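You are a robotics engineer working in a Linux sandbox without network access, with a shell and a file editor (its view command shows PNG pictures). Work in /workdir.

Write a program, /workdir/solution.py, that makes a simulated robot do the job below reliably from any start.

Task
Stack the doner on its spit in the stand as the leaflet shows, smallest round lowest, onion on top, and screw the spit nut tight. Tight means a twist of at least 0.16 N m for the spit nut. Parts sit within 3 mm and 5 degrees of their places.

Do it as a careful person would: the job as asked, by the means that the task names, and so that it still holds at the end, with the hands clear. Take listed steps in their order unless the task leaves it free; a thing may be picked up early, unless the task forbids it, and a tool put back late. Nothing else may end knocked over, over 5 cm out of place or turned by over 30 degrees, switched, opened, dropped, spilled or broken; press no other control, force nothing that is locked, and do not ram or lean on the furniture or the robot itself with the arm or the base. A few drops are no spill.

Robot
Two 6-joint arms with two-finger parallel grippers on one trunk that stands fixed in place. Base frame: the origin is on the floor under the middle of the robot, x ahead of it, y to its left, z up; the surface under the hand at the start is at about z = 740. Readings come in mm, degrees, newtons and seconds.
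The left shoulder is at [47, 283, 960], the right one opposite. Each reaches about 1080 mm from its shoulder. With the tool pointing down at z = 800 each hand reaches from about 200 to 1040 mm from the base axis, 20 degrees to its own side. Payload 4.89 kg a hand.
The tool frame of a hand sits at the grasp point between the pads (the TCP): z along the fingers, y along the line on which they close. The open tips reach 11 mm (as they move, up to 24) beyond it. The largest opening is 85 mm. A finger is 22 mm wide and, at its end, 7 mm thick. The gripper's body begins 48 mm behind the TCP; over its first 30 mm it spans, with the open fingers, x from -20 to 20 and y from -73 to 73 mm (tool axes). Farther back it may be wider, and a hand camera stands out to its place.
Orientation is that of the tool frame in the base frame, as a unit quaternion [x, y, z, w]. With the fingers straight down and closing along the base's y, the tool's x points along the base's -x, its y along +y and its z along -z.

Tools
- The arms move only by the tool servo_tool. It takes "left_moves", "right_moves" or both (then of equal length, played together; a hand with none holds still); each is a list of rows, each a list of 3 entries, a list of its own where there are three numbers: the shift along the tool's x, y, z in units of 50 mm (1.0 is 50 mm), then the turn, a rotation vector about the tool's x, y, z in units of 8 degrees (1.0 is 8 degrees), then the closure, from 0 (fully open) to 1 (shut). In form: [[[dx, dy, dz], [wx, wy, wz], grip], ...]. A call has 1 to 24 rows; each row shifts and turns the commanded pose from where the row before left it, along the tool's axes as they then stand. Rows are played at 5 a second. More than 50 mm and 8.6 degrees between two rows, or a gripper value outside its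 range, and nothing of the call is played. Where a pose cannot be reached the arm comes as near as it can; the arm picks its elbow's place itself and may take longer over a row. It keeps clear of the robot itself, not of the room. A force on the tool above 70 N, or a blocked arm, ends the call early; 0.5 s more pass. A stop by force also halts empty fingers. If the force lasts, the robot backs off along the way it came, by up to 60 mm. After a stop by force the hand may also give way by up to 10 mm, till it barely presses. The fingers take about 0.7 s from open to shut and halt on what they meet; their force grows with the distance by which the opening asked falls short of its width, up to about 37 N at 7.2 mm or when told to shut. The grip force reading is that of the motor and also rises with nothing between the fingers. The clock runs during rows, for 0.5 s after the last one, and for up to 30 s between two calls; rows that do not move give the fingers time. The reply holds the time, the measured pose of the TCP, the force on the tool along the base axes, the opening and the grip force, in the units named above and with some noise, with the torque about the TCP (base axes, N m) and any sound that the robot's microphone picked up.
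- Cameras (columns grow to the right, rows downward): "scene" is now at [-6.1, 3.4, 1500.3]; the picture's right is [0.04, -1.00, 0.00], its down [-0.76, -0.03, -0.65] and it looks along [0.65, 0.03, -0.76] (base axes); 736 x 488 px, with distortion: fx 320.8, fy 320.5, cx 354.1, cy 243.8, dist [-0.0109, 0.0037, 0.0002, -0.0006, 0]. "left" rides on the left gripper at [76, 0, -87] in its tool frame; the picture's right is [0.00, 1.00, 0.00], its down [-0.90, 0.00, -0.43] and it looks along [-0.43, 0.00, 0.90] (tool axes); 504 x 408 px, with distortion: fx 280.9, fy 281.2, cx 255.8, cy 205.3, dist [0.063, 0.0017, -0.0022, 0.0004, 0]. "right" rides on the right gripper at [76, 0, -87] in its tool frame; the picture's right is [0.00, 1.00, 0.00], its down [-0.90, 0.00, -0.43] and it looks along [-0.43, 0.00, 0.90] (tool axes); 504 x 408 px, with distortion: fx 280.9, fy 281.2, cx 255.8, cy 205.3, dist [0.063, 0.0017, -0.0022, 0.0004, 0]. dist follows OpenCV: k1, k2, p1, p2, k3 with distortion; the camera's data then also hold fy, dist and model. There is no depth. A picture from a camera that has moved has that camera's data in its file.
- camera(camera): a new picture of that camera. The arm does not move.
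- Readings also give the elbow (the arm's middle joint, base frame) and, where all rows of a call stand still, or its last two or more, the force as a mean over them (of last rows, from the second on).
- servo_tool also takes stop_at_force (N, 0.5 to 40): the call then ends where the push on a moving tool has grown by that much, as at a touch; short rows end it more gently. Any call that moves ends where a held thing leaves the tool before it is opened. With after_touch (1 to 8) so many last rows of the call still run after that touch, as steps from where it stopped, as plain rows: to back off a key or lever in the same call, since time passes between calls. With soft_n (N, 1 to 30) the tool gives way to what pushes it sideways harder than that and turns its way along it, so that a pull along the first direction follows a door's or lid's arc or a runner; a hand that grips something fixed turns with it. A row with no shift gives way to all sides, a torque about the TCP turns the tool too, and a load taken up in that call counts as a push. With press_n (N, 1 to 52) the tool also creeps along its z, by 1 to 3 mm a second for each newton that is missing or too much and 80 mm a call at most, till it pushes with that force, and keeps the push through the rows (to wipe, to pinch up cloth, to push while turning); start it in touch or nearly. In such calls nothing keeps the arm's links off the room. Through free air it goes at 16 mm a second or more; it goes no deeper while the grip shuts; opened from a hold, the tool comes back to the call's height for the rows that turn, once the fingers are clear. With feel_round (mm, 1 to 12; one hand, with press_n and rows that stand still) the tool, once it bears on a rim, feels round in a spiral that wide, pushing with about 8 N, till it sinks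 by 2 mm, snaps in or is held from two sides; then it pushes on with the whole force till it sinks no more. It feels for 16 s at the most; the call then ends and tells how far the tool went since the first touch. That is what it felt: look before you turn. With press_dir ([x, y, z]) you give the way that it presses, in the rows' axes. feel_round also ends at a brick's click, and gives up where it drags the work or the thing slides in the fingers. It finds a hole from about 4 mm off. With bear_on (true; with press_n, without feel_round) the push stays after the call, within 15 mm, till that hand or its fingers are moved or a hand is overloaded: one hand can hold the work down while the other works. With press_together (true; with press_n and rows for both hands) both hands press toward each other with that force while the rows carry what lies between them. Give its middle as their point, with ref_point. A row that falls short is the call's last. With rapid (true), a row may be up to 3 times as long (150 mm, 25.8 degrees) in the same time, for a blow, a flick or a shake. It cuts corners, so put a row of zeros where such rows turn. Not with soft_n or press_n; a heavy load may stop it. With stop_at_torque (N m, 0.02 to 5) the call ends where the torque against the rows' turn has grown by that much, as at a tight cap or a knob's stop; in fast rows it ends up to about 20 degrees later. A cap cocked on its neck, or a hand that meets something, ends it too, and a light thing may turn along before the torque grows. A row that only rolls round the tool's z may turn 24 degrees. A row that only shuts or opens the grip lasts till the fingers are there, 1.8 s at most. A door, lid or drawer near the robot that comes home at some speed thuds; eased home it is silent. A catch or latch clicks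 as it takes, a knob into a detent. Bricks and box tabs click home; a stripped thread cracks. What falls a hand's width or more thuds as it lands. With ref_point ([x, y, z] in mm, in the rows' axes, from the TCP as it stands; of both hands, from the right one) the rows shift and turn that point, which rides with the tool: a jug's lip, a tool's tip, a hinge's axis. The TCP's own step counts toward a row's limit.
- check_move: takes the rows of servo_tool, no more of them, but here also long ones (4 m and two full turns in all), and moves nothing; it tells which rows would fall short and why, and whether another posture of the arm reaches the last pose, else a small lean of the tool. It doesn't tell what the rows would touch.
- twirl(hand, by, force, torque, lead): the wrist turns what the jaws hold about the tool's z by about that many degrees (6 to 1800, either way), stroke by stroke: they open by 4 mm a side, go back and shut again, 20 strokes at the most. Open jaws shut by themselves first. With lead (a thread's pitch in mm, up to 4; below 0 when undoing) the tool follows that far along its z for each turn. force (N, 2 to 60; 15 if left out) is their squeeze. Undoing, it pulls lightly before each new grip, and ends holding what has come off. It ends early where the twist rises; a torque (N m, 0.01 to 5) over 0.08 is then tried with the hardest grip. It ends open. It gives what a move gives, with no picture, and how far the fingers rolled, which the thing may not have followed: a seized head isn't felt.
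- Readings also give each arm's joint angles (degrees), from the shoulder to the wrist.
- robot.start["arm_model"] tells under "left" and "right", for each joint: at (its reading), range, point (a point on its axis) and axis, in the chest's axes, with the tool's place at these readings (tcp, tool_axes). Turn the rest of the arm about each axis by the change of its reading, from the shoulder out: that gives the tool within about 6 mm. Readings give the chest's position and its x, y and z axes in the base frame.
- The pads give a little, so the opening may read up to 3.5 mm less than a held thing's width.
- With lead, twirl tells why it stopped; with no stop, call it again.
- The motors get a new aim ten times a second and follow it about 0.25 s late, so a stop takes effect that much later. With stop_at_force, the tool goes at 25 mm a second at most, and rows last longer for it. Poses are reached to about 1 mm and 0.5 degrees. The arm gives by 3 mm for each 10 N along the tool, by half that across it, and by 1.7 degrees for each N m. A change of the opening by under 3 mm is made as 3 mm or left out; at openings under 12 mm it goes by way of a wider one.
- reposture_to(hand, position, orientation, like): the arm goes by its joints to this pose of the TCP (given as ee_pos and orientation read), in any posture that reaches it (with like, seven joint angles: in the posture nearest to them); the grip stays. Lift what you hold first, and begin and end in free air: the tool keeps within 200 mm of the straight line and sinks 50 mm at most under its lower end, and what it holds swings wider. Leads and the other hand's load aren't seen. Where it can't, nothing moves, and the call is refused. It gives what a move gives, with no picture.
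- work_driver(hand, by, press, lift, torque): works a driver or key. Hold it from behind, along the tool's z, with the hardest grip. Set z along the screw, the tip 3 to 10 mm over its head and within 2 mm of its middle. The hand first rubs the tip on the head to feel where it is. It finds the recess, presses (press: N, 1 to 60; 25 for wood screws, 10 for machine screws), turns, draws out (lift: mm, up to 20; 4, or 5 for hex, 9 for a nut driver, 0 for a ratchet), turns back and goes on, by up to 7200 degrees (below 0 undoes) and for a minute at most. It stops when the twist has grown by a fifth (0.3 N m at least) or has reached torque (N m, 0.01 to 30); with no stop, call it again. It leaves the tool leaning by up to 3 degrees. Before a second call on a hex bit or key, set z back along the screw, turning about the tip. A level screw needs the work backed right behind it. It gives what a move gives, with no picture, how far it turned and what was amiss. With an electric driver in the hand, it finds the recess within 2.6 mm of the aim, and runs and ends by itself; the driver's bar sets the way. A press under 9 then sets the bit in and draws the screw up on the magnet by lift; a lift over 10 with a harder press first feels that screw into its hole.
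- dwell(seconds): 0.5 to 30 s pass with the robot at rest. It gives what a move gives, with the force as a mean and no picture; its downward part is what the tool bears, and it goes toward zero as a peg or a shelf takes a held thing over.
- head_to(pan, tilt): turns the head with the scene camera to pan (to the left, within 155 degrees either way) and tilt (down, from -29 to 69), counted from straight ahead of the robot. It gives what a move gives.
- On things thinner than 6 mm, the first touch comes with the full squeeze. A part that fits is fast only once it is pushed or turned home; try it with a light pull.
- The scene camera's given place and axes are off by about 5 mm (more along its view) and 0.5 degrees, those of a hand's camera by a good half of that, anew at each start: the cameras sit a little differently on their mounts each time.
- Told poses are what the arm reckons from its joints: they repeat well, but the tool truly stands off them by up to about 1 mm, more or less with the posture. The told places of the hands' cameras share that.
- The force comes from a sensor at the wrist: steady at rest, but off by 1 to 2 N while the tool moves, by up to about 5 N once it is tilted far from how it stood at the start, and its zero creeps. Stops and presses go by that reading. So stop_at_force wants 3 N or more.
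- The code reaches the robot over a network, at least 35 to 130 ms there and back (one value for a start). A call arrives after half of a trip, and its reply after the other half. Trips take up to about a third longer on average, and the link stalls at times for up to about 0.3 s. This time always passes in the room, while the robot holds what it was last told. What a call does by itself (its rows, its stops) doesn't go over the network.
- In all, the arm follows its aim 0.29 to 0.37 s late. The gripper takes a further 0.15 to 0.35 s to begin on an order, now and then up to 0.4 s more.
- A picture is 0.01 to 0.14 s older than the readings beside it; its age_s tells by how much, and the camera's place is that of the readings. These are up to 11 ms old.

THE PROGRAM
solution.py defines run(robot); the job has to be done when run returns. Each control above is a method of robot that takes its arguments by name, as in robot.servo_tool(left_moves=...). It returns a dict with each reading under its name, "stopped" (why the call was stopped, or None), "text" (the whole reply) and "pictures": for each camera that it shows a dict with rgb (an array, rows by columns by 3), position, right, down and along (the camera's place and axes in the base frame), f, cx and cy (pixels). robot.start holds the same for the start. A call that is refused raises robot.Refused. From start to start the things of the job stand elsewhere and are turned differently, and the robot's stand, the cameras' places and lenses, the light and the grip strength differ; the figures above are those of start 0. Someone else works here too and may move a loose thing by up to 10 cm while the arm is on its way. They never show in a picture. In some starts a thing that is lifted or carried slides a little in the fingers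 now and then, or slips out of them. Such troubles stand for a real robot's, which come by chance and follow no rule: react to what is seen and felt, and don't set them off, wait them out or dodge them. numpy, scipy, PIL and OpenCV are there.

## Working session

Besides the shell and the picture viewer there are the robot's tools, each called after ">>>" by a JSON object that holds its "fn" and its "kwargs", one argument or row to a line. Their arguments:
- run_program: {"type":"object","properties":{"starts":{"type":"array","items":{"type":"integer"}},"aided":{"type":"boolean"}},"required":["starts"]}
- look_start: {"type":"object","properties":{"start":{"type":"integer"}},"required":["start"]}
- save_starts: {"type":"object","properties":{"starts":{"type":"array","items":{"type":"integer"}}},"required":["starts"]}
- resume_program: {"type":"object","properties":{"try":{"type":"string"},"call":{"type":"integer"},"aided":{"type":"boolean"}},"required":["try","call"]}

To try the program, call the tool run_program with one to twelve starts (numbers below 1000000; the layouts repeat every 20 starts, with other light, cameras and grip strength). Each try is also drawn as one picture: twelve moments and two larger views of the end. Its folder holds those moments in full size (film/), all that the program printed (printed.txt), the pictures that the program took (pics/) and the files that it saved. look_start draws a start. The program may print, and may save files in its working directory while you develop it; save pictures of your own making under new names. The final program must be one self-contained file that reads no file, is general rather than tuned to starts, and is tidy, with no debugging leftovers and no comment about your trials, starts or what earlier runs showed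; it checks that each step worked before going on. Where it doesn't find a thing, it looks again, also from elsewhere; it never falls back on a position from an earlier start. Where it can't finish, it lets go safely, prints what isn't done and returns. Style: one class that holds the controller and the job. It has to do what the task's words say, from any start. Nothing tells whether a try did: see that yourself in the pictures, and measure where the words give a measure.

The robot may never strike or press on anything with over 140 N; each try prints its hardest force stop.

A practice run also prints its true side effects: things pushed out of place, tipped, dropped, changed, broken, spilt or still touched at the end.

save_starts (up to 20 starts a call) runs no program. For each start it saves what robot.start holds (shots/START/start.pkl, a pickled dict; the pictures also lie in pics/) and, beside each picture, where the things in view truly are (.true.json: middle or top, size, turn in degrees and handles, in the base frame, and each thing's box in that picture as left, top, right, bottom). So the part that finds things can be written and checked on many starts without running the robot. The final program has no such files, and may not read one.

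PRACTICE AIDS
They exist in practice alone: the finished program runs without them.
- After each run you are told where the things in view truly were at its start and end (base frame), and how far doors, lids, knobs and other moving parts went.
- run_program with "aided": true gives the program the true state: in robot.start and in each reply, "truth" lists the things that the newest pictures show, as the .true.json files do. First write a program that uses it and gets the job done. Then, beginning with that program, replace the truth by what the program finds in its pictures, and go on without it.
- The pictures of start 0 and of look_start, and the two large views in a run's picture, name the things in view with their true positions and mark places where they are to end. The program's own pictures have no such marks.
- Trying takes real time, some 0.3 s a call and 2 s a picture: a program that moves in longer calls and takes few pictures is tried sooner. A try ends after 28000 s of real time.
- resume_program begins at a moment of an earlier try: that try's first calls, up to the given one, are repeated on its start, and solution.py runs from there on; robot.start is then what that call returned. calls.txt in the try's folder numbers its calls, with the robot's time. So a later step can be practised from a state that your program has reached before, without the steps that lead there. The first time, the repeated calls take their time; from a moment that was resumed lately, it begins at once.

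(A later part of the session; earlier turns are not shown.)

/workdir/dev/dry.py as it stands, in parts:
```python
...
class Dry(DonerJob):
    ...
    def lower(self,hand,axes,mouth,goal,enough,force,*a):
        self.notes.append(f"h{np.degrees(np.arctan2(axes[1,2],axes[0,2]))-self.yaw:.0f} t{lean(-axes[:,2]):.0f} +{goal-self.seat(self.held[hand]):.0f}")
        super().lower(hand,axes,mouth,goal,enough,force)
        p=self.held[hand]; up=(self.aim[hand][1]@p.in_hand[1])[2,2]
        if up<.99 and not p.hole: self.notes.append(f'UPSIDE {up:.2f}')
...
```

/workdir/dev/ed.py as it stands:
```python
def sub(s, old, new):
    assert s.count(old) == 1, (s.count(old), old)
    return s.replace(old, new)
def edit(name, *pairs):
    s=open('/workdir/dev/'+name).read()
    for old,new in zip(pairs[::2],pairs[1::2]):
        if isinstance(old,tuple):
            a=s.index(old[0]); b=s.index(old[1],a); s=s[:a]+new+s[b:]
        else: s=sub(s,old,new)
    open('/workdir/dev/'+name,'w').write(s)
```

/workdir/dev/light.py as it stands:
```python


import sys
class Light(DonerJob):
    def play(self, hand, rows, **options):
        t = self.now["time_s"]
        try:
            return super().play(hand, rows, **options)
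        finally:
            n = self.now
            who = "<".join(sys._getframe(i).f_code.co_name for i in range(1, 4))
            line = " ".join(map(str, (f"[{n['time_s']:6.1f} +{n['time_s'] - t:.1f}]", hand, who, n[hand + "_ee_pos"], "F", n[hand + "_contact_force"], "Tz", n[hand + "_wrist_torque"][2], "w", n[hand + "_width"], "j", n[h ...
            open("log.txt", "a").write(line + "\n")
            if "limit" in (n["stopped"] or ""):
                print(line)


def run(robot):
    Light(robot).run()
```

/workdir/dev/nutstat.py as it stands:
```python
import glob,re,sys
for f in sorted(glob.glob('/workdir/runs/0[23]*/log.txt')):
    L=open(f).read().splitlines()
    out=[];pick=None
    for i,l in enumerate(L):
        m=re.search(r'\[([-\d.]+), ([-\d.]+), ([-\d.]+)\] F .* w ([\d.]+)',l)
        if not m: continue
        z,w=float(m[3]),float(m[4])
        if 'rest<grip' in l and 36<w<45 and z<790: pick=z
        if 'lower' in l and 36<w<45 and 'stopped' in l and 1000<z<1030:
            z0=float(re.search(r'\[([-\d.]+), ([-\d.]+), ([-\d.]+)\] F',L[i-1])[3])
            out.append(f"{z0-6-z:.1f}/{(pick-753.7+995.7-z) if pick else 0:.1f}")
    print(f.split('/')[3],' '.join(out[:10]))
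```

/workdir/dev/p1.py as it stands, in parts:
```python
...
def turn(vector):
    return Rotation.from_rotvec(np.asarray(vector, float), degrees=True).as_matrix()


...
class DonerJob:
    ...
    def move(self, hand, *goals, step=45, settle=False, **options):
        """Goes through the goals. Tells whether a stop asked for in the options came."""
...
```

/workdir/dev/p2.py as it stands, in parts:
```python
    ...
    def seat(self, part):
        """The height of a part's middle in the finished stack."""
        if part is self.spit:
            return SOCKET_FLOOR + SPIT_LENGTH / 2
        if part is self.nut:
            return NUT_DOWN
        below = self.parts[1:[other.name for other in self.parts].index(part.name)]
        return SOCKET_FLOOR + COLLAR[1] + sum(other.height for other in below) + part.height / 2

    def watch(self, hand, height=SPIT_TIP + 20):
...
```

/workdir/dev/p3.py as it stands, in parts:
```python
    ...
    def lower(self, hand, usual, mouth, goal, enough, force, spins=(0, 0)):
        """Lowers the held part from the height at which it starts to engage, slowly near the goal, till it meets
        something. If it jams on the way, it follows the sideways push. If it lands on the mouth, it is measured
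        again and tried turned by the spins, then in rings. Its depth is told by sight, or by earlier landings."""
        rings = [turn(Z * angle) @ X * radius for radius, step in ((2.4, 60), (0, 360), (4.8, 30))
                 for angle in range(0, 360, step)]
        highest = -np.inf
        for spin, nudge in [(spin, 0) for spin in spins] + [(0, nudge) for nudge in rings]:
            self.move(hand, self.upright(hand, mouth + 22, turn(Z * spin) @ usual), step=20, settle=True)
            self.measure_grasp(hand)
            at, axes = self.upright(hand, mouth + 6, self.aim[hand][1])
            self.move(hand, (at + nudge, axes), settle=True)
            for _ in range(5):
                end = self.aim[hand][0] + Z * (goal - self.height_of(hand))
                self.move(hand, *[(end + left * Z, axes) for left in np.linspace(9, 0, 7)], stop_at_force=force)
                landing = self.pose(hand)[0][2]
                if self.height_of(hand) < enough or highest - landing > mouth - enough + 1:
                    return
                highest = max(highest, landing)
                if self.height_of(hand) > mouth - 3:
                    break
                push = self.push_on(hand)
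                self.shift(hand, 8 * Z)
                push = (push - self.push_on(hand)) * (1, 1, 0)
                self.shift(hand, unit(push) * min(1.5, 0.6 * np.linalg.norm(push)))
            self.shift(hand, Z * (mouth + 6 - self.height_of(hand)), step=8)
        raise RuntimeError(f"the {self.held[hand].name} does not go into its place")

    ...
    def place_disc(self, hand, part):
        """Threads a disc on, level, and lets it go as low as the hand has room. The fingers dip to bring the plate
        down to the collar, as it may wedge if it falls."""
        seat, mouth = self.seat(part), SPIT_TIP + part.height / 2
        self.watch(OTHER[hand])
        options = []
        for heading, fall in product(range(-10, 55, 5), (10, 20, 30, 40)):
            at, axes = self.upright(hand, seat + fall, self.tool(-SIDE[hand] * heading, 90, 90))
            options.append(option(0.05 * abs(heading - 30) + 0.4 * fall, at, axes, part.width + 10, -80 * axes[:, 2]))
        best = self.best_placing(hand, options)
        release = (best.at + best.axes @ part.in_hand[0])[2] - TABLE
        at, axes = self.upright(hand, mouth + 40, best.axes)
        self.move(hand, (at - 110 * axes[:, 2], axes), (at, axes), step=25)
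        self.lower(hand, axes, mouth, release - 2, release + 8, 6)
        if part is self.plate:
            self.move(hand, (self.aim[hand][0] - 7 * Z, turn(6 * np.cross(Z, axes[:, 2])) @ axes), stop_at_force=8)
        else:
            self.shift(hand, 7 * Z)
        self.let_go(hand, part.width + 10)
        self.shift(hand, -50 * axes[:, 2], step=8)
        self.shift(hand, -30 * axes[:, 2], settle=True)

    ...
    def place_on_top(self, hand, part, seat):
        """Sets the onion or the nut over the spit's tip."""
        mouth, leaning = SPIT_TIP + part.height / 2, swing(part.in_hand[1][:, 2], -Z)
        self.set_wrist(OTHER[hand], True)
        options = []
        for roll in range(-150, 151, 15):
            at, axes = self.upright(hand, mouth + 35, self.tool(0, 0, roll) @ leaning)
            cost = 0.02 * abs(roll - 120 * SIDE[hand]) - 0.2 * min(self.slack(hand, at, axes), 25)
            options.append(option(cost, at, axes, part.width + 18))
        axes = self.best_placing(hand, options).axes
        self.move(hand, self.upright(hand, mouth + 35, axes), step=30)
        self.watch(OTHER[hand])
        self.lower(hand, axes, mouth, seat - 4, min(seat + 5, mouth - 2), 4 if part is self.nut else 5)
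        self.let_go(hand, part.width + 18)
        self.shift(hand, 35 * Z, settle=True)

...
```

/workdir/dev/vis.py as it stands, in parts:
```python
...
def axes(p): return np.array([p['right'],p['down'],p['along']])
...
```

>>> {"fn": "run_program", "kwargs": {
  "starts": [7014,7034,7057,7078,7090,7111,7125,7147,7169,7188,7215,7239]
}}

```text
start 7014: the program ran to its end; ended at 758 s after 409 calls; force stops 0; side effects: none; picture: runs/037_start7014/film.png
truly, at the start (base frame, mm): doner spit middle [584.0, -205.0, 768.0], turned 85.0 degrees; spit plate middle [749.0, -25.0, 795.0], turned -5.0 degrees; small lamb round middle [758.0, 99.0, 789.0], turned -5.0 degrees; small chicken round middle [708.0, -531.0, 795.0], turned -5.0 degrees; medium lamb round middle [718.0, -407.0, 801.0], turned -5.0 degrees; medium chicken round middle [763.0, 161.0, 807.0], turned -5.0 degrees; large lamb round middle [753.0, 37.0, 813.0], turned -5.0 degrees; large chicken round middle [713.0, -469.0, 819.0], turned -5.0 degrees; cored onion half middle [731.0, -337.0, 753.0], turned 103.0 degrees; spit nut middle [870.0, -282.0, 754.0], turned 167.0 degrees
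truly, at the end (base frame, mm): spit plate middle [764.0, -210.0, 806.0], turned -112.0 degrees; small lamb round middle [765.0, -210.0, 819.0], turned -115.0 degrees; small chicken round middle [764.0, -212.0, 841.0], turned -36.0 degrees; medium lamb round middle [764.0, -212.0, 863.0], turned -39.0 degrees; medium chicken round middle [765.0, -210.0, 885.0], turned -79.0 degrees; large lamb round middle [763.0, -210.0, 907.0], turned -71.0 degrees; large chicken round middle [763.0, -210.0, 929.0], turned -11.0 degrees; cored onion half middle [763.0, -210.0, 953.0], turned 102.0 degrees; spit nut middle [764.0, -210.0, 982.0], turned -98.0 degrees
the large chicken round slipped out of the fingers
the nut took a twist of 0.23 N m
the doner is stacked and the nut is tight

start 7034: the program ran to its end; ended at 860 s after 450 calls; force stops 0; side effects: none; picture: runs/037_start7034/film.png
truly, at the start (base frame, mm): doner spit middle [584.0, -205.0, 768.0], turned 85.0 degrees; spit plate middle [749.0, -24.0, 795.0], turned -5.0 degrees; small lamb round middle [758.0, 99.0, 789.0], turned -5.0 degrees; small chicken round middle [708.0, -531.0, 795.0], turned -5.0 degrees; medium lamb round middle [718.0, -407.0, 801.0], turned -5.0 degrees; medium chicken round middle [763.0, 161.0, 807.0], turned -5.0 degrees; large lamb round middle [753.0, 37.0, 813.0], turned -5.0 degrees; large chicken round middle [713.0, -469.0, 819.0], turned -5.0 degrees; cored onion half middle [731.0, -337.0, 753.0], turned 103.0 degrees; spit nut middle [870.0, -282.0, 754.0], turned 167.0 degrees
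truly, at the end (base frame, mm): spit plate middle [764.0, -210.0, 806.0], turned -107.0 degrees; small lamb round middle [763.0, -209.0, 819.0], turned -118.0 degrees; small chicken round middle [763.0, -210.0, 841.0], turned -33.0 degrees; medium lamb round middle [763.0, -210.0, 863.0], turned -35.0 degrees; medium chicken round middle [764.0, -211.0, 885.0], turned -81.0 degrees; large lamb round middle [763.0, -210.0, 907.0], turned -76.0 degrees; large chicken round middle [763.0, -210.0, 929.0], turned -11.0 degrees; cored onion half middle [765.0, -211.0, 953.0], turned 155.0 degrees; spit nut middle [764.0, -210.0, 982.0], turned -79.0 degrees
the small chicken round slipped out of the fingers
the nut took a twist of 0.23 N m
the doner is stacked and the nut is tight

start 7057: the program ran to its end; ended at 881 s after 460 calls; force stops 0; side effects: none; picture: runs/037_start7057/film.png
truly, at the start (base frame, mm): doner spit middle [641.0, -67.0, 768.0], turned 95.0 degrees; spit plate middle [773.0, 138.0, 795.0], turned 5.0 degrees; small lamb round middle [762.0, 262.0, 789.0], turned 5.0 degrees; small chicken round middle [818.0, -368.0, 795.0], turned 5.0 degrees; medium lamb round middle [807.0, -244.0, 801.0], turned 5.0 degrees; medium chicken round middle [757.0, 324.0, 807.0], turned 5.0 degrees; large lamb round middle [768.0, 200.0, 813.0], turned 5.0 degrees; large chicken round middle [813.0, -306.0, 819.0], turned 5.0 degrees; cored onion half middle [731.0, -157.0, 753.0], turned -135.0 degrees; spit nut middle [623.0, -369.0, 754.0], turned 155.0 degrees
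truly, at the end (base frame, mm): spit plate middle [819.0, -42.0, 806.0], turned -103.0 degrees; small lamb round middle [819.0, -42.0, 819.0], turned -100.0 degrees; small chicken round middle [819.0, -43.0, 841.0], turned -62.0 degrees; medium lamb round middle [819.0, -43.0, 863.0], turned -25.0 degrees; medium chicken round middle [819.0, -42.0, 885.0], turned -70.0 degrees; large lamb round middle [818.0, -42.0, 907.0], turned -61.0 degrees; large chicken round middle [821.0, -42.0, 929.0], turned -4.0 degrees; cored onion half middle [820.0, -42.0, 953.0], turned -71.0 degrees; spit nut middle [820.0, -42.0, 982.0], turned -47.0 degrees
the medium lamb round slipped out of the fingers
the nut took a twist of 0.24 N m
the doner is stacked and the nut is tight

start 7078: the program ran to its end; ended at 772 s after 390 calls; force stops 0; side effects: none; picture: runs/037_start7078/film.png
truly, at the start (base frame, mm): doner spit middle [516.0, 19.0, 768.0], turned 93.0 degrees; spit plate middle [656.0, 219.0, 795.0], turned 3.0 degrees; small lamb round middle [650.0, 343.0, 789.0], turned 3.0 degrees; small chicken round middle [682.0, -288.0, 795.0], turned 3.0 degrees; medium lamb round middle [675.0, -164.0, 801.0], turned 3.0 degrees; medium chicken round middle [646.0, 405.0, 807.0], turned 3.0 degrees; large lamb round middle [653.0, 281.0, 813.0], turned 3.0 degrees; large chicken round middle [679.0, -226.0, 819.0], turned 3.0 degrees; cored onion half middle [576.0, -404.0, 753.0], turned 99.0 degrees; spit nut middle [657.0, -82.0, 754.0], turned 107.0 degrees
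truly, at the end (base frame, mm): spit plate middle [695.0, 37.0, 806.0], turned -100.0 degrees; small lamb round middle [697.0, 37.0, 819.0], turned -102.0 degrees; small chicken round middle [696.0, 36.0, 841.0], turned -25.0 degrees; medium lamb round middle [695.0, 36.0, 863.0], turned -28.0 degrees; medium chicken round middle [694.0, 36.0, 885.0], turned -75.0 degrees; large lamb round middle [693.0, 37.0, 907.0], turned -61.0 degrees; large chicken round middle [694.0, 37.0, 929.0], turned -5.0 degrees; cored onion half middle [696.0, 36.0, 953.0], turned -151.0 degrees; spit nut middle [695.0, 37.0, 982.0], turned 103.0 degrees
the nut took a twist of 0.27 N m
the doner is stacked and the nut is tight

start 7090: the program ran to its end; ended at 791 s after 390 calls; force stops 0; side effects: none; picture: runs/037_start7090/film.png
truly, at the start (base frame, mm): doner spit middle [495.0, -183.0, 768.0], turned 87.0 degrees; spit plate middle [655.0, 2.0, 795.0], turned -3.0 degrees; small lamb round middle [662.0, 126.0, 789.0], turned -3.0 degrees; small chicken round middle [627.0, -505.0, 795.0], turned -3.0 degrees; medium lamb round middle [634.0, -382.0, 801.0], turned -3.0 degrees; medium chicken round middle [666.0, 187.0, 807.0], turned -3.0 degrees; large lamb round middle [659.0, 64.0, 813.0], turned -3.0 degrees; large chicken round middle [631.0, -444.0, 819.0], turned -3.0 degrees; cored onion half middle [462.0, -593.0, 753.0], turned -139.0 degrees; spit nut middle [785.0, -526.0, 754.0], turned 105.0 degrees; leaflet middle [859.0, -57.0, 873.0], turned -90.0 degrees
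truly, at the end (base frame, mm): spit plate middle [675.0, -184.0, 806.0], turned -107.0 degrees; small lamb round middle [674.0, -184.0, 819.0], turned -110.0 degrees; small chicken round middle [675.0, -185.0, 841.0], turned -29.0 degrees; medium lamb round middle [675.0, -185.0, 863.0], turned -33.0 degrees; medium chicken round middle [674.0, -183.0, 885.0], turned -82.0 degrees; large lamb round middle [674.0, -183.0, 907.0], turned -69.0 degrees; large chicken round middle [674.0, -184.0, 929.0], turned -11.0 degrees; cored onion half middle [676.0, -184.0, 953.0], turned -41.0 degrees; spit nut middle [675.0, -184.0, 982.0], turned -129.0 degrees
the nut took a twist of 0.22 N m
the doner is stacked and the nut is tight

start 7111: the program ran to its end; ended at 756 s after 397 calls; force stops 0; side effects: none; picture: runs/037_start7111/film.png
truly, at the start (base frame, mm): doner spit middle [455.0, 52.0, 768.0], turned 92.0 degrees; spit plate middle [598.0, 249.0, 795.0], turned 2.0 degrees; small lamb round middle [594.0, 373.0, 789.0], turned 2.0 degrees; small chicken round middle [615.0, -258.0, 795.0], turned 2.0 degrees; medium lamb round middle [611.0, -134.0, 801.0], turned 2.0 degrees; medium chicken round middle [592.0, 435.0, 807.0], turned 2.0 degrees; large lamb round middle [596.0, 311.0, 813.0], turned 2.0 degrees; large chicken round middle [613.0, -196.0, 819.0], turned 2.0 degrees; cored onion half middle [603.0, -42.0, 753.0], turned -22.0 degrees; spit nut middle [639.0, -314.0, 754.0], turned -29.0 degrees
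truly, at the end (base frame, mm): spit plate middle [633.0, 67.0, 806.0], turned -104.0 degrees; small lamb round middle [633.0, 67.0, 819.0], turned -108.0 degrees; small chicken round middle [633.0, 66.0, 841.0], turned -39.0 degrees; medium lamb round middle [632.0, 66.0, 863.0], turned -34.0 degrees; medium chicken round middle [634.0, 67.0, 885.0], turned -72.0 degrees; large lamb round middle [633.0, 67.0, 907.0], turned -67.0 degrees; large chicken round middle [633.0, 67.0, 929.0], turned -6.0 degrees; cored onion half middle [635.0, 67.0, 953.0], turned -17.0 degrees; spit nut middle [634.0, 67.0, 982.0], turned 176.0 degrees
the nut took a twist of 0.23 N m
the doner is stacked and the nut is tight

start 7125: the program ran to its end; ended at 740 s after 389 calls; force stops 0; side effects: none; picture: runs/037_start7125/film.png
truly, at the start (base frame, mm): doner spit middle [587.0, -7.0, 768.0], turned 90.0 degrees; spit plate middle [736.0, 186.0, 795.0], turned 0.0 degrees; small lamb round middle [736.0, 310.0, 789.0], turned 0.0 degrees; small chicken round middle [739.0, -322.0, 795.0], turned 0.0 degrees; medium lamb round middle [738.0, -198.0, 801.0], turned 0.0 degrees; medium chicken round middle [735.0, 372.0, 807.0], turned 0.0 degrees; large lamb round middle [736.0, 248.0, 813.0], turned 0.0 degrees; large chicken round middle [738.0, -260.0, 819.0], turned 0.0 degrees; cored onion half middle [688.0, -402.0, 753.0], turned 71.0 degrees; spit nut middle [895.0, -343.0, 754.0], turned -98.0 degrees
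truly, at the end (base frame, mm): spit plate middle [767.0, 3.0, 806.0], turned -100.0 degrees; small lamb round middle [767.0, 3.0, 819.0], turned -101.0 degrees; small chicken round middle [767.0, 3.0, 841.0], turned -24.0 degrees; medium lamb round middle [767.0, 3.0, 863.0], turned -27.0 degrees; medium chicken round middle [767.0, 4.0, 885.0], turned -74.0 degrees; large lamb round middle [767.0, 4.0, 907.0], turned -61.0 degrees; large chicken round middle [768.0, 4.0, 929.0], turned -4.0 degrees; cored onion half middle [768.0, 3.0, 953.0], turned -145.0 degrees; spit nut middle [767.0, 3.0, 982.0], turned 30.0 degrees
the nut took a twist of 0.23 N m
the doner is stacked and the nut is tight

start 7147: the program ran to its end; ended at 759 s after 403 calls; force stops 0; side effects: none; picture: runs/037_start7147/film.png
truly, at the start (base frame, mm): doner spit middle [583.0, 55.0, 768.0], turned 93.0 degrees; spit plate middle [723.0, 255.0, 795.0], turned 3.0 degrees; small lamb round middle [717.0, 379.0, 789.0], turned 3.0 degrees; small chicken round middle [749.0, -252.0, 795.0], turned 3.0 degrees; medium lamb round middle [743.0, -128.0, 801.0], turned 3.0 degrees; medium chicken round middle [714.0, 441.0, 807.0], turned 3.0 degrees; large lamb round middle [720.0, 317.0, 813.0], turned 3.0 degrees; large chicken round middle [746.0, -190.0, 819.0], turned 3.0 degrees; cored onion half middle [548.0, -116.0, 753.0], turned -168.0 degrees; spit nut middle [764.0, -321.0, 754.0], turned -87.0 degrees
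truly, at the end (base frame, mm): spit plate middle [763.0, 74.0, 806.0], turned -95.0 degrees; small lamb round middle [761.0, 73.0, 819.0], turned -126.0 degrees; small chicken round middle [761.0, 73.0, 841.0], turned -62.0 degrees; medium lamb round middle [761.0, 72.0, 863.0], turned -27.0 degrees; medium chicken round middle [761.0, 73.0, 885.0], turned -76.0 degrees; large lamb round middle [762.0, 73.0, 907.0], turned -64.0 degrees; large chicken round middle [762.0, 73.0, 929.0], turned -5.0 degrees; cored onion half middle [762.0, 72.0, 953.0], turned -167.0 degrees; spit nut middle [762.0, 73.0, 982.0], turned 165.0 degrees
the nut took a twist of 0.22 N m
the doner is stacked and the nut is tight

start 7169: the program ran to its end; ended at 800 s after 441 calls; force stops 0; side effects: none; picture: runs/037_start7169/film.png
truly, at the start (base frame, mm): doner spit middle [575.0, 63.0, 768.0], turned 95.0 degrees; spit plate middle [709.0, 267.0, 795.0], turned 5.0 degrees; small lamb round middle [699.0, 391.0, 789.0], turned 5.0 degrees; small chicken round middle [750.0, -239.0, 795.0], turned 5.0 degrees; medium lamb round middle [740.0, -116.0, 801.0], turned 5.0 degrees; medium chicken round middle [694.0, 452.0, 807.0], turned 5.0 degrees; large lamb round middle [704.0, 329.0, 813.0], turned 5.0 degrees; large chicken round middle [745.0, -177.0, 819.0], turned 5.0 degrees; cored onion half middle [678.0, -39.0, 753.0], turned 21.0 degrees; spit nut middle [647.0, -281.0, 754.0], turned 159.0 degrees
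truly, at the end (base frame, mm): spit plate middle [753.0, 86.0, 806.0], turned -99.0 degrees; small lamb round middle [753.0, 86.0, 819.0], turned -104.0 degrees; small chicken round middle [753.0, 86.0, 841.0], turned -30.0 degrees; medium lamb round middle [753.0, 86.0, 863.0], turned -27.0 degrees; medium chicken round middle [755.0, 86.0, 885.0], turned -69.0 degrees; large lamb round middle [753.0, 86.0, 907.0], turned -62.0 degrees; large chicken round middle [753.0, 86.0, 929.0], turned -3.0 degrees; cored onion half middle [753.0, 86.0, 953.0], turned -3.0 degrees; spit nut middle [754.0, 86.0, 982.0], turned -38.0 degrees
the nut took a twist of 0.23 N m
the doner is stacked and the nut is tight

start 7188: the program ran to its end; ended at 794 s after 402 calls; force stops 1, the hardest at 70 N; side effects: none; picture: runs/037_start7188/film.png
truly, at the start (base frame, mm): doner spit middle [458.0, -23.0, 768.0], turned 91.0 degrees; spit plate middle [605.0, 171.0, 795.0], turned 1.0 degrees; small lamb round middle [604.0, 295.0, 789.0], turned 1.0 degrees; small chicken round middle [611.0, -337.0, 795.0], turned 1.0 degrees; medium lamb round middle [610.0, -213.0, 801.0], turned 1.0 degrees; medium chicken round middle [603.0, 357.0, 807.0], turned 1.0 degrees; large lamb round middle [605.0, 233.0, 813.0], turned 1.0 degrees; large chicken round middle [611.0, -275.0, 819.0], turned 1.0 degrees; cored onion half middle [780.0, -37.0, 753.0], turned -129.0 degrees; spit nut middle [452.0, -186.0, 754.0], turned -93.0 degrees; leaflet middle [967.0, -67.0, 873.0], turned -82.0 degrees
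truly, at the end (base frame, mm): spit plate middle [638.0, -12.0, 806.0], turned -127.0 degrees; small lamb round middle [637.0, -12.0, 819.0], turned -135.0 degrees; small chicken round middle [638.0, -13.0, 841.0], turned -58.0 degrees; medium lamb round middle [637.0, -12.0, 863.0], turned -65.0 degrees; medium chicken round middle [637.0, -12.0, 885.0], turned -74.0 degrees; large lamb round middle [636.0, -12.0, 907.0], turned -65.0 degrees; large chicken round middle [637.0, -12.0, 929.0], turned -7.0 degrees; cored onion half middle [638.0, -12.0, 953.0], turned 7.0 degrees; spit nut middle [638.0, -12.0, 982.0], turned 79.0 degrees
the left hand was overloaded at [590.0, 16.0, 899.0]
[ 367.5 +5.5] left play<move<lower [590.1, 15.5, 899.3] F [0.2, -0.8, -5.6] Tz 0.12 w 20.8 j 90.1 stopped in row 9 (left hand): the force on the tool passed its limit at 70 N (the readings
the nut took a twist of 0.22 N m
the doner is stacked and the nut is tight

start 7215: the program ran to its end; ended at 752 s after 390 calls; force stops 0; side effects: none; picture: runs/037_start7215/film.png
truly, at the start (base frame, mm): doner spit middle [593.0, -44.0, 768.0], turned 85.0 degrees; spit plate middle [760.0, 134.0, 795.0], turned -5.0 degrees; small lamb round middle [772.0, 258.0, 789.0], turned -5.0 degrees; small chicken round middle [714.0, -372.0, 795.0], turned -5.0 degrees; medium lamb round middle [725.0, -248.0, 801.0], turned -5.0 degrees; medium chicken round middle [777.0, 319.0, 807.0], turned -5.0 degrees; large lamb round middle [766.0, 196.0, 813.0], turned -5.0 degrees; large chicken round middle [720.0, -310.0, 819.0], turned -5.0 degrees; cored onion half middle [554.0, -412.0, 753.0], turned -104.0 degrees; spit nut middle [728.0, -190.0, 754.0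], turned 50.0 degrees
truly, at the end (base frame, mm): spit plate middle [773.0, -52.0, 806.0], turned -109.0 degrees; small lamb round middle [774.0, -52.0, 819.0], turned -112.0 degrees; small chicken round middle [774.0, -53.0, 841.0], turned -37.0 degrees; medium lamb round middle [773.0, -53.0, 863.0], turned -37.0 degrees; medium chicken round middle [773.0, -52.0, 885.0], turned -82.0 degrees; large lamb round middle [772.0, -52.0, 907.0], turned -72.0 degrees; large chicken round middle [773.0, -52.0, 929.0], turned -13.0 degrees; cored onion half middle [774.0, -52.0, 953.0], turned 155.0 degrees; spit nut middle [774.0, -52.0, 982.0], turned 81.0 degrees
the nut took a twist of 0.23 N m
the doner is stacked and the nut is tight

start 7239: the program ran to its end; ended at 746 s after 394 calls; force stops 0; side effects: none; picture: runs/037_start7239/film.png
truly, at the start (base frame, mm): doner spit middle [478.0, 27.0, 768.0], turned 89.0 degrees; spit plate middle [633.0, 216.0, 795.0], turned -1.0 degrees; small lamb round middle [636.0, 340.0, 789.0], turned -1.0 degrees; small chicken round middle [620.0, -292.0, 795.0], turned -1.0 degrees; medium lamb round middle [623.0, -168.0, 801.0], turned -1.0 degrees; medium chicken round middle [638.0, 402.0, 807.0], turned -1.0 degrees; large lamb round middle [634.0, 278.0, 813.0], turned -1.0 degrees; large chicken round middle [622.0, -230.0, 819.0], turned -1.0 degrees; cored onion half middle [472.0, -163.0, 753.0], turned 46.0 degrees; spit nut middle [560.0, 16.0, 754.0], turned -85.0 degrees
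truly, at the end (base frame, mm): spit plate middle [658.0, 31.0, 806.0], turned -106.0 degrees; small lamb round middle [657.0, 31.0, 819.0], turned -110.0 degrees; small chicken round middle [657.0, 32.0, 841.0], turned -37.0 degrees; medium lamb round middle [657.0, 31.0, 863.0], turned -33.0 degrees; medium chicken round middle [657.0, 32.0, 885.0], turned -78.0 degrees; large lamb round middle [657.0, 32.0, 907.0], turned -67.0 degrees; large chicken round middle [658.0, 31.0, 929.0], turned -9.0 degrees; cored onion half middle [658.0, 31.0, 953.0], turned 121.0 degrees; spit nut middle [658.0, 32.0, 982.0], turned 26.0 degrees
the nut took a twist of 0.23 N m
the doner is stacked and the nut is tight
```

```bash
cd /workdir/runs; grep -n -B4 -A6 "limit" 037_start7188/log.txt | sed 's/play<//; s/Tz [-0-9.]* //; s/ j [-0-9.]*//' | cut -c1-170; python3 ../dev/nutstat.py | grep 037; echo; for s in 7188 7125 7169; do grep "lower" 037_start$s/log.txt | grep stopped | sed 's/play<//; s/Tz [-0-9.]* //; s/ j [-0-9.]*//' | cut -c1-115; echo; done
```

```text
126-[ 355.4 +2.1] left move<rise [555.8, 356.3, 1039.9] F [0.1, 0.5, -7.3] w 20.3 
127-[ 359.5 +4.1] left move<place_disc [591.8, 14.6, 1033.5] F [0.1, -0.7, -5.6] w 20.8 
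128-[ 360.6 +1.1] left move<lower [590.7, 14.8, 1015.4] F [1.0, -1.3, -5.3] w 20.8 
129-[ 362.0 +1.4] left move<lower [590.5, 16.8, 1000.0] F [0.9, -0.3, -5.1] w 20.8 
130:[ 367.5 +5.5] left move<lower [590.1, 15.5, 899.3] F [0.2, -0.8, -5.6] w 20.8 stopped in row 9 (left hand): the force on the tool passed its limit at 70 N (the readin
131-[ 368.4 +0.9] left move<shift [590.1, 15.4, 906.5] F [1.4, -1.0, -6.2] w 20.8 
132-[ 369.8 +1.4] left rest<grip [590.3, 15.3, 906.2] F [1.9, -0.8, -4.9] w 32.8 
133-[ 371.9 +2.1] left move<shift [547.2, 39.8, 906.6] F [1.8, -0.6, -3.0] w 32.5 
134-[ 373.0 +1.1] left move<shift [521.2, 55.0, 906.5] F [1.0, -1.0, -3.5] w 32.5 
135-[ 374.5 +1.5] left move<rise [520.5, 55.8, 1039.8] F [1.4, -1.5, -3.8] w 32.5 
136-[ 377.8 +3.3] left move<rise [523.2, 233.1, 1039.6] F [0.1, -0.2, -2.5] w 32.5 
037_start7014 4.4/5.1
037_start7034 -0.4/-1.4 -0.5/-1.3 -1.0/-1.3 -0.6/-1.1 -0.3/-0.4 5.4/4.9
037_start7057 -0.9/0.0 -0.3/0.1 -0.1/0.1 -0.8/0.1 -0.4/0.0 4.8/4.7
037_start7078 5.3/5.1
037_start7090 4.6/5.3
037_start7111 6.0/5.0
037_start7125 5.1/5.2
037_start7147 3.9/5.1
037_start7169 -0.8/0.1 -0.9/-0.2 0.0/-0.2 -0.6/-0.1 -0.5/0.3 3.0/3.5
037_start7188 5.0/5.0
037_start7215 5.8/5.3
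037_start7239 -0.6/0.1 4.1/5.0

[ 133.9 +3.7] right move<lower [627.8, -12.4, 869.8] F [0.7, 0.6, -0.7] w 12.0 stopped in row 7 (right hand): the f
[ 232.0 +8.5] left move<lower [613.1, 29.2, 830.2] F [0.7, -1.5, -0.1] w 20.8 stopped in row 10 (left hand): the fo
[ 280.9 +7.6] right move<lower [600.0, -44.9, 852.7] F [-1.4, 2.7, 1.5] w 20.8 stopped in row 10 (right hand): the 
[ 323.9 +6.7] right move<lower [594.4, -38.7, 874.7] F [-2.0, 3.1, 0.6] w 20.8 stopped in row 9 (right hand): the f
[ 367.5 +5.5] left move<lower [590.1, 15.5, 899.3] F [0.2, -0.8, -5.6] w 20.8 stopped in row 9 (left hand): the for
[ 406.2 +4.8] left move<lower [588.7, 16.6, 919.3] F [0.2, -0.8, -4.4] w 20.8 stopped in row 8 (left hand): the for
[ 447.0 +4.2] right move<lower [582.5, -44.9, 940.8] F [-1.9, 1.8, -0.2] w 20.8 stopped in row 8 (right hand): the 
[ 525.4 +3.5] right move<lower [635.1, -8.0, 964.8] F [0.7, -1.4, 0.1] w 51.5 stopped in row 7 (right hand): the fo
[ 639.5 +2.1] right move<lower [637.3, -11.5, 1006.0] F [0.2, -0.8, 0.7] w 40.8 stopped in row 7 (right hand): the 

[ 228.1 +8.8] left move<lower [734.7, 29.7, 831.0] F [3.5, 0.5, 1.8] w 20.9 stopped in row 10 (left hand): the forc
[ 275.4 +7.7] right move<lower [728.8, -28.5, 852.3] F [2.3, -2.7, 0.7] w 20.9 stopped in row 10 (right hand): the 
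[ 318.0 +6.8] right move<lower [722.0, -21.7, 874.3] F [1.9, -2.9, -0.2] w 20.9 stopped in row 9 (right hand): the 
[ 361.7 +5.8] left move<lower [720.4, 29.9, 897.5] F [4.0, 1.6, -2.2] w 20.9 stopped in row 9 (left hand): the forc
[ 400.1 +4.8] left move<lower [717.9, 30.8, 919.3] F [4.1, 1.5, -2.0] w 20.9 stopped in row 8 (left hand): the forc
[ 439.7 +4.0] right move<lower [711.3, -28.4, 940.9] F [2.0, -3.0, -4.0] w 20.9 stopped in row 8 (right hand): the 
[ 524.1 +3.8] right move<lower [768.1, 3.0, 961.5] F [0.2, -0.4, 0.8] w 51.3 stopped in row 7 (right hand): the for
[ 590.3 +1.9] right move<lower [766.2, 3.1, 1005.7] F [0.3, -0.2, 0.6] w 41.4 stopped in row 6 (right hand): the fo

[ 230.5 +8.6] left move<lower [720.1, 110.8, 831.8] F [0.5, 2.6, 2.9] w 20.9 stopped in row 10 (left hand): the for
[ 278.5 +7.7] right move<lower [715.5, 53.4, 853.2] F [-0.7, -3.0, 1.3] w 20.9 stopped in row 10 (right hand): the 
[ 321.8 +6.8] right move<lower [711.6, 56.0, 875.6] F [-1.6, -3.8, 1.9] w 20.9 stopped in row 9 (right hand): the f
[ 365.8 +5.6] left move<lower [705.6, 109.4, 898.3] F [-1.3, 1.3, -2.2] w 20.9 stopped in row 9 (left hand): the fo
[ 404.3 +5.0] left move<lower [704.2, 110.3, 919.5] F [-1.0, 1.4, -1.0] w 20.9 stopped in row 8 (left hand): the fo
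[ 444.9 +3.8] right move<lower [701.7, 50.6, 942.1] F [-0.4, -2.9, -3.4] w 20.9 stopped in row 8 (right hand): the 
[ 519.1 +3.9] right move<lower [753.6, 83.7, 963.5] F [-0.4, -0.8, 1.0] w 52.1 stopped in row 7 (right hand): the f
[ 591.2 +1.4] right move<lower [752.4, 87.3, 1011.2] F [0.0, -0.5, 1.1] w 41.4 stopped in row 4 (right hand): the f
[ 596.1 +1.5] right move<lower [751.6, 87.9, 1011.5] F [0.2, -0.5, 0.9] w 41.4 stopped in row 4 (right hand): the f
[ 600.9 +1.4] right move<lower [753.9, 87.3, 1011.5] F [-0.1, -0.7, 0.6] w 41.4 stopped in row 4 (right hand): the 
[ 605.8 +1.5] right move<lower [752.4, 89.5, 1011.4] F [0.0, -0.3, 0.7] w 41.4 stopped in row 4 (right hand): the f
[ 610.7 +1.5] right move<lower [750.1, 89.1, 1011.0] F [-0.1, -0.6, 1.1] w 41.4 stopped in row 5 (right hand): the 
[ 615.8 +1.7] right move<lower [749.0, 87.7, 1007.8] F [0.0, -1.1, 0.0] w 41.4 stopped in row 6 (right hand): the f
```

```bash
cd /workdir/runs; for d in 037_start*; do grep "lower" $d/log.txt | awk '{for(i=1;i<=NF;i++) if($i=="w" && $(i+1)<6) print $0}' | tail -1 | sed 's/.*\[\([-0-9., ]*\)\] F.*/\1/' | tr '\n' ';'; done; echo; python3 - <<'E'
import glob,re,numpy as np
R=[];O=[]
for f in sorted(glob.glob('/workdir/runs/03[357]*/log.txt')):
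    for l in open(f):
        m=re.search(r'\[([-\d.]+), ([-\d.]+), ([-\d.]+)\] F .* w ([\d.]+)',l)
        if m and 'lower' in l and 'stopped' in l:
            z,w=float(m[3]),float(m[4])
            if 17<w<24 and z<950: R.append((z-819)%22)
            if w>48 and z<975: O.append(z)
print(len(R),np.percentile(R,[0,5,50,95,100]).round(1),np.sort(O))
E
```

```text
731.7, -180.2, 823.2;731.8, -179.8, 824.1;785.5, -13.7, 822.9;657.8, 64.7, 823.7;642.1, -152.4, 824.2;598.2, 93.5, 824.2;732.3, 31.7, 823.7;725.5, 98.6, 824.2;717.3, 110.1, 824.3;604.0, 18.6, 823.8;741.2, -20.0, 824.3;624.4, 60.2, 823.6;
93 [10.4 11.7 12.5 13.3 14.3] [961.3 961.5 961.6 961.9 962.  962.  962.2 962.3 962.4 962.7 963.5 963.8
 964.1 964.8 964.8]
```

```bash
cd /workdir/dev; for p in p1 p2 p3; do cp $p.py $p.bak37; done; cat p1.py p2.py p3.py > solution_037.py; python3 - <<'E'
from ed import *
edit('p3.py',
('''        """Lowers the held part from the height''', '''        highest = -np.inf'''),
'''        """Lowers the held part from the mouth, where it starts to engage, slowly near the goal. If it jams on the
        way, it follows the sideways push. If it lands on the mouth, it is measured again and tried turned by the
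        spins, then in rings. Its depth is judged by sight and by earlier landings. Tells whether it ended in touch."""
        rings = [turn(Z * angle) @ X * radius for radius, step in ((2.4, 60), (0, 360), (4.8, 30))
                 for angle in range(-180, 180, step)]
''',
'''                self.move(hand, *[(end + left * Z, axes) for left in np.linspace(9, 0, 7)], stop_at_force=force)
''',
'''                touched = self.move(hand, *[(end + up * Z, axes) for up in np.linspace(9, 0, 7)], stop_at_force=force)
''',
'''highest - landing > mouth - enough + 1:
                    return
''',
'''highest - landing > mouth - enough + 1:
                    return touched
''',
"(10, 20, 30, 40)):", "(20, 30, 40)):",
'''        self.lower(hand, axes, mouth, release - 2, release + 8, 6)
        if part is self.plate:
            self.move(hand, (self.aim[hand][0] - 7 * Z, turn(6 * np.cross(Z, axes[:, 2])) @ axes), stop_at_force=8)
        else:
''',
'''        touched = self.lower(hand, axes, mouth, release, release + 8, 6)
        if part is self.plate:
            self.move(hand, (self.aim[hand][0] - 9 * Z, turn(6 * np.cross(Z, axes[:, 2])) @ axes), stop_at_force=8)
        elif touched:
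''',
'''        self.lower(hand, axes, mouth, seat - 4, min(seat + 5, mouth - 2), 4 if part is self.nut else 5)
''',
'''        if part is self.nut:
            self.lower(hand, axes, mouth, seat - 4, mouth - 2, 4)
        else:
            self.lower(hand, axes, mouth, seat + 3, seat + 7, 5)
''')
E
./build.sh final; awk 'length>120' ../solution.py; python3 dry.py 2>&1 | sed 's/|o.*//; s/|s v[^|]*//; s/[LR] g0 t[0-9]* //g; s/ t90//g' | cut -c1-200; cat p1.py p2.py p3.py light.py > ../solution.py
```

```text
1510 ../solution.py
0 [697. -28.] -4 rows 1381 3s |p h-40 +20 |s h-10 +20 |s h35 +20 |m h30 +20 |m h-30 +20 |l h-30 +20 |l h30 +20 
1 [756.  22.] 7 rows 1422 3s |p h-40 +20 |s h-10 +20 |s h35 +20 |m h30 +20 |m h-30 +20 |l h-30 +20 |l h30 +20 
2 [700. -72.] 6 rows 1421 3s |p h-40 +20 |s h-10 +20 |s h35 +20 |m h30 +20 |m h-30 +20 |l h-30 +20 |l h30 +20 
3 [678.   8.] 0 rows 1398 3s |p h-40 +20 |s h-10 +20 |s h35 +20 |m h30 +20 |m h-30 +20 |l h-30 +20 |l h30 +20 
4 [690. -37.] -6 rows 1387 3s |p h-40 +20 |s h-10 +20 |s h35 +20 |m h30 +20 |m h-30 +20 |l h-30 +20 |l h30 +20 
5 [767.   4.] 0 rows 1410 3s |p h-40 +20 |s h-10 +20 |s h35 +20 |m h30 +20 |m h-30 +20 |l h-30 +20 |l h30 +20 
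6 [691. -79.] -7 rows 1420 3s |p h-40 +20 |s h-10 +20 |s h35 +20 |m h30 +20 |m h-30 +20 |l h-30 +20 |l h30 +20 
7 [762.  74.] 3 rows 1434 3s |p h-40 +20 |s h-10 +20 |s h35 +20 |m h30 +20 |m h-30 +20 |l h-30 +20 |l h30 +20 
8 [638. -11.] 1 rows 1408 4s |p h-40 +20 |s h-10 +20 |s h35 +20 |m h30 +20 |m h-30 +20 |l h-30 +20 |l h30 +20 
9 [754.  87.] 5 rows 1418 3s |p h-40 +20 |s h-10 +20 |s h35 +20 |m h30 +20 |m h-30 +20 |l h-30 +20 |l h30 +20 
10 [ 675. -184.] -3 rows 1414 3s |p h-40 +20 |s h-10 +20 |s h35 +20 |m h30 +20 |m h-30 +20 |l h-30 +20 |l h30 +20 
11 [635.  67.] 2 rows 1392 3s |p h-40 +20 |s h-10 +20 |s h35 +20 |m h30 +20 |m h-30 +20 |l h-30 +20 |l h30 +20 
12 [673.  66.] 2 rows 1425 3s |p h-40 +20 |s h-10 +20 |s h35 +20 |m h30 +20 |m h-30 +20 |l h-30 +20 |l h30 +20 
13 [642.  12.] 7 rows 1420 3s |p h-40 +20 |s h-10 +20 |s h35 +20 |m h30 +20 |m h-30 +20 |l h-30 +20 |l h30 +20 
14 [ 764. -210.] -5 rows 1363 4s |p h-40 +20 |s h-10 +20 |s h35 +20 |m h30 +20 |m h-30 +20 |l h-30 +20 |l h30 +20 
15 [773. -51.] -5 rows 1390 3s |p h-40 +20 |s h-10 +20 |s h35 +20 |m h30 +20 |m h-30 +20 |l h-30 +20 |l h30 +20 
16 [643. -61.] -2 rows 1384 3s |p h-40 +20 |s h-10 +20 |s h35 +20 |m h30 +20 |m h-30 +20 |l h-30 +20 |l h30 +20 
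17 [819. -42.] 5 rows 1391 3s |p h-40 +20 |s h-10 +20 |s h35 +20 |m h30 +20 |m h-30 +20 |l h-30 +20 |l h30 +20 
     ('nut', 'clear_hands', 'right') slack -1 gap 57 the nut took a twist of 0.30 N m
18 [695.  38.] 3 rows 1388 3s |p h-40 +20 |s h-10 +20 |s h35 +20 |m h30 +20 |m h-30 +20 |l h-30 +20 |l h30 +20 
19 [658.  32.] -1 rows 1405 3s |p h-40 +20 |s h-40 +20 |s h35 +20 |m h30 +20 |m h-30 +20 |l h-30 +20 |l h30 +20 
```

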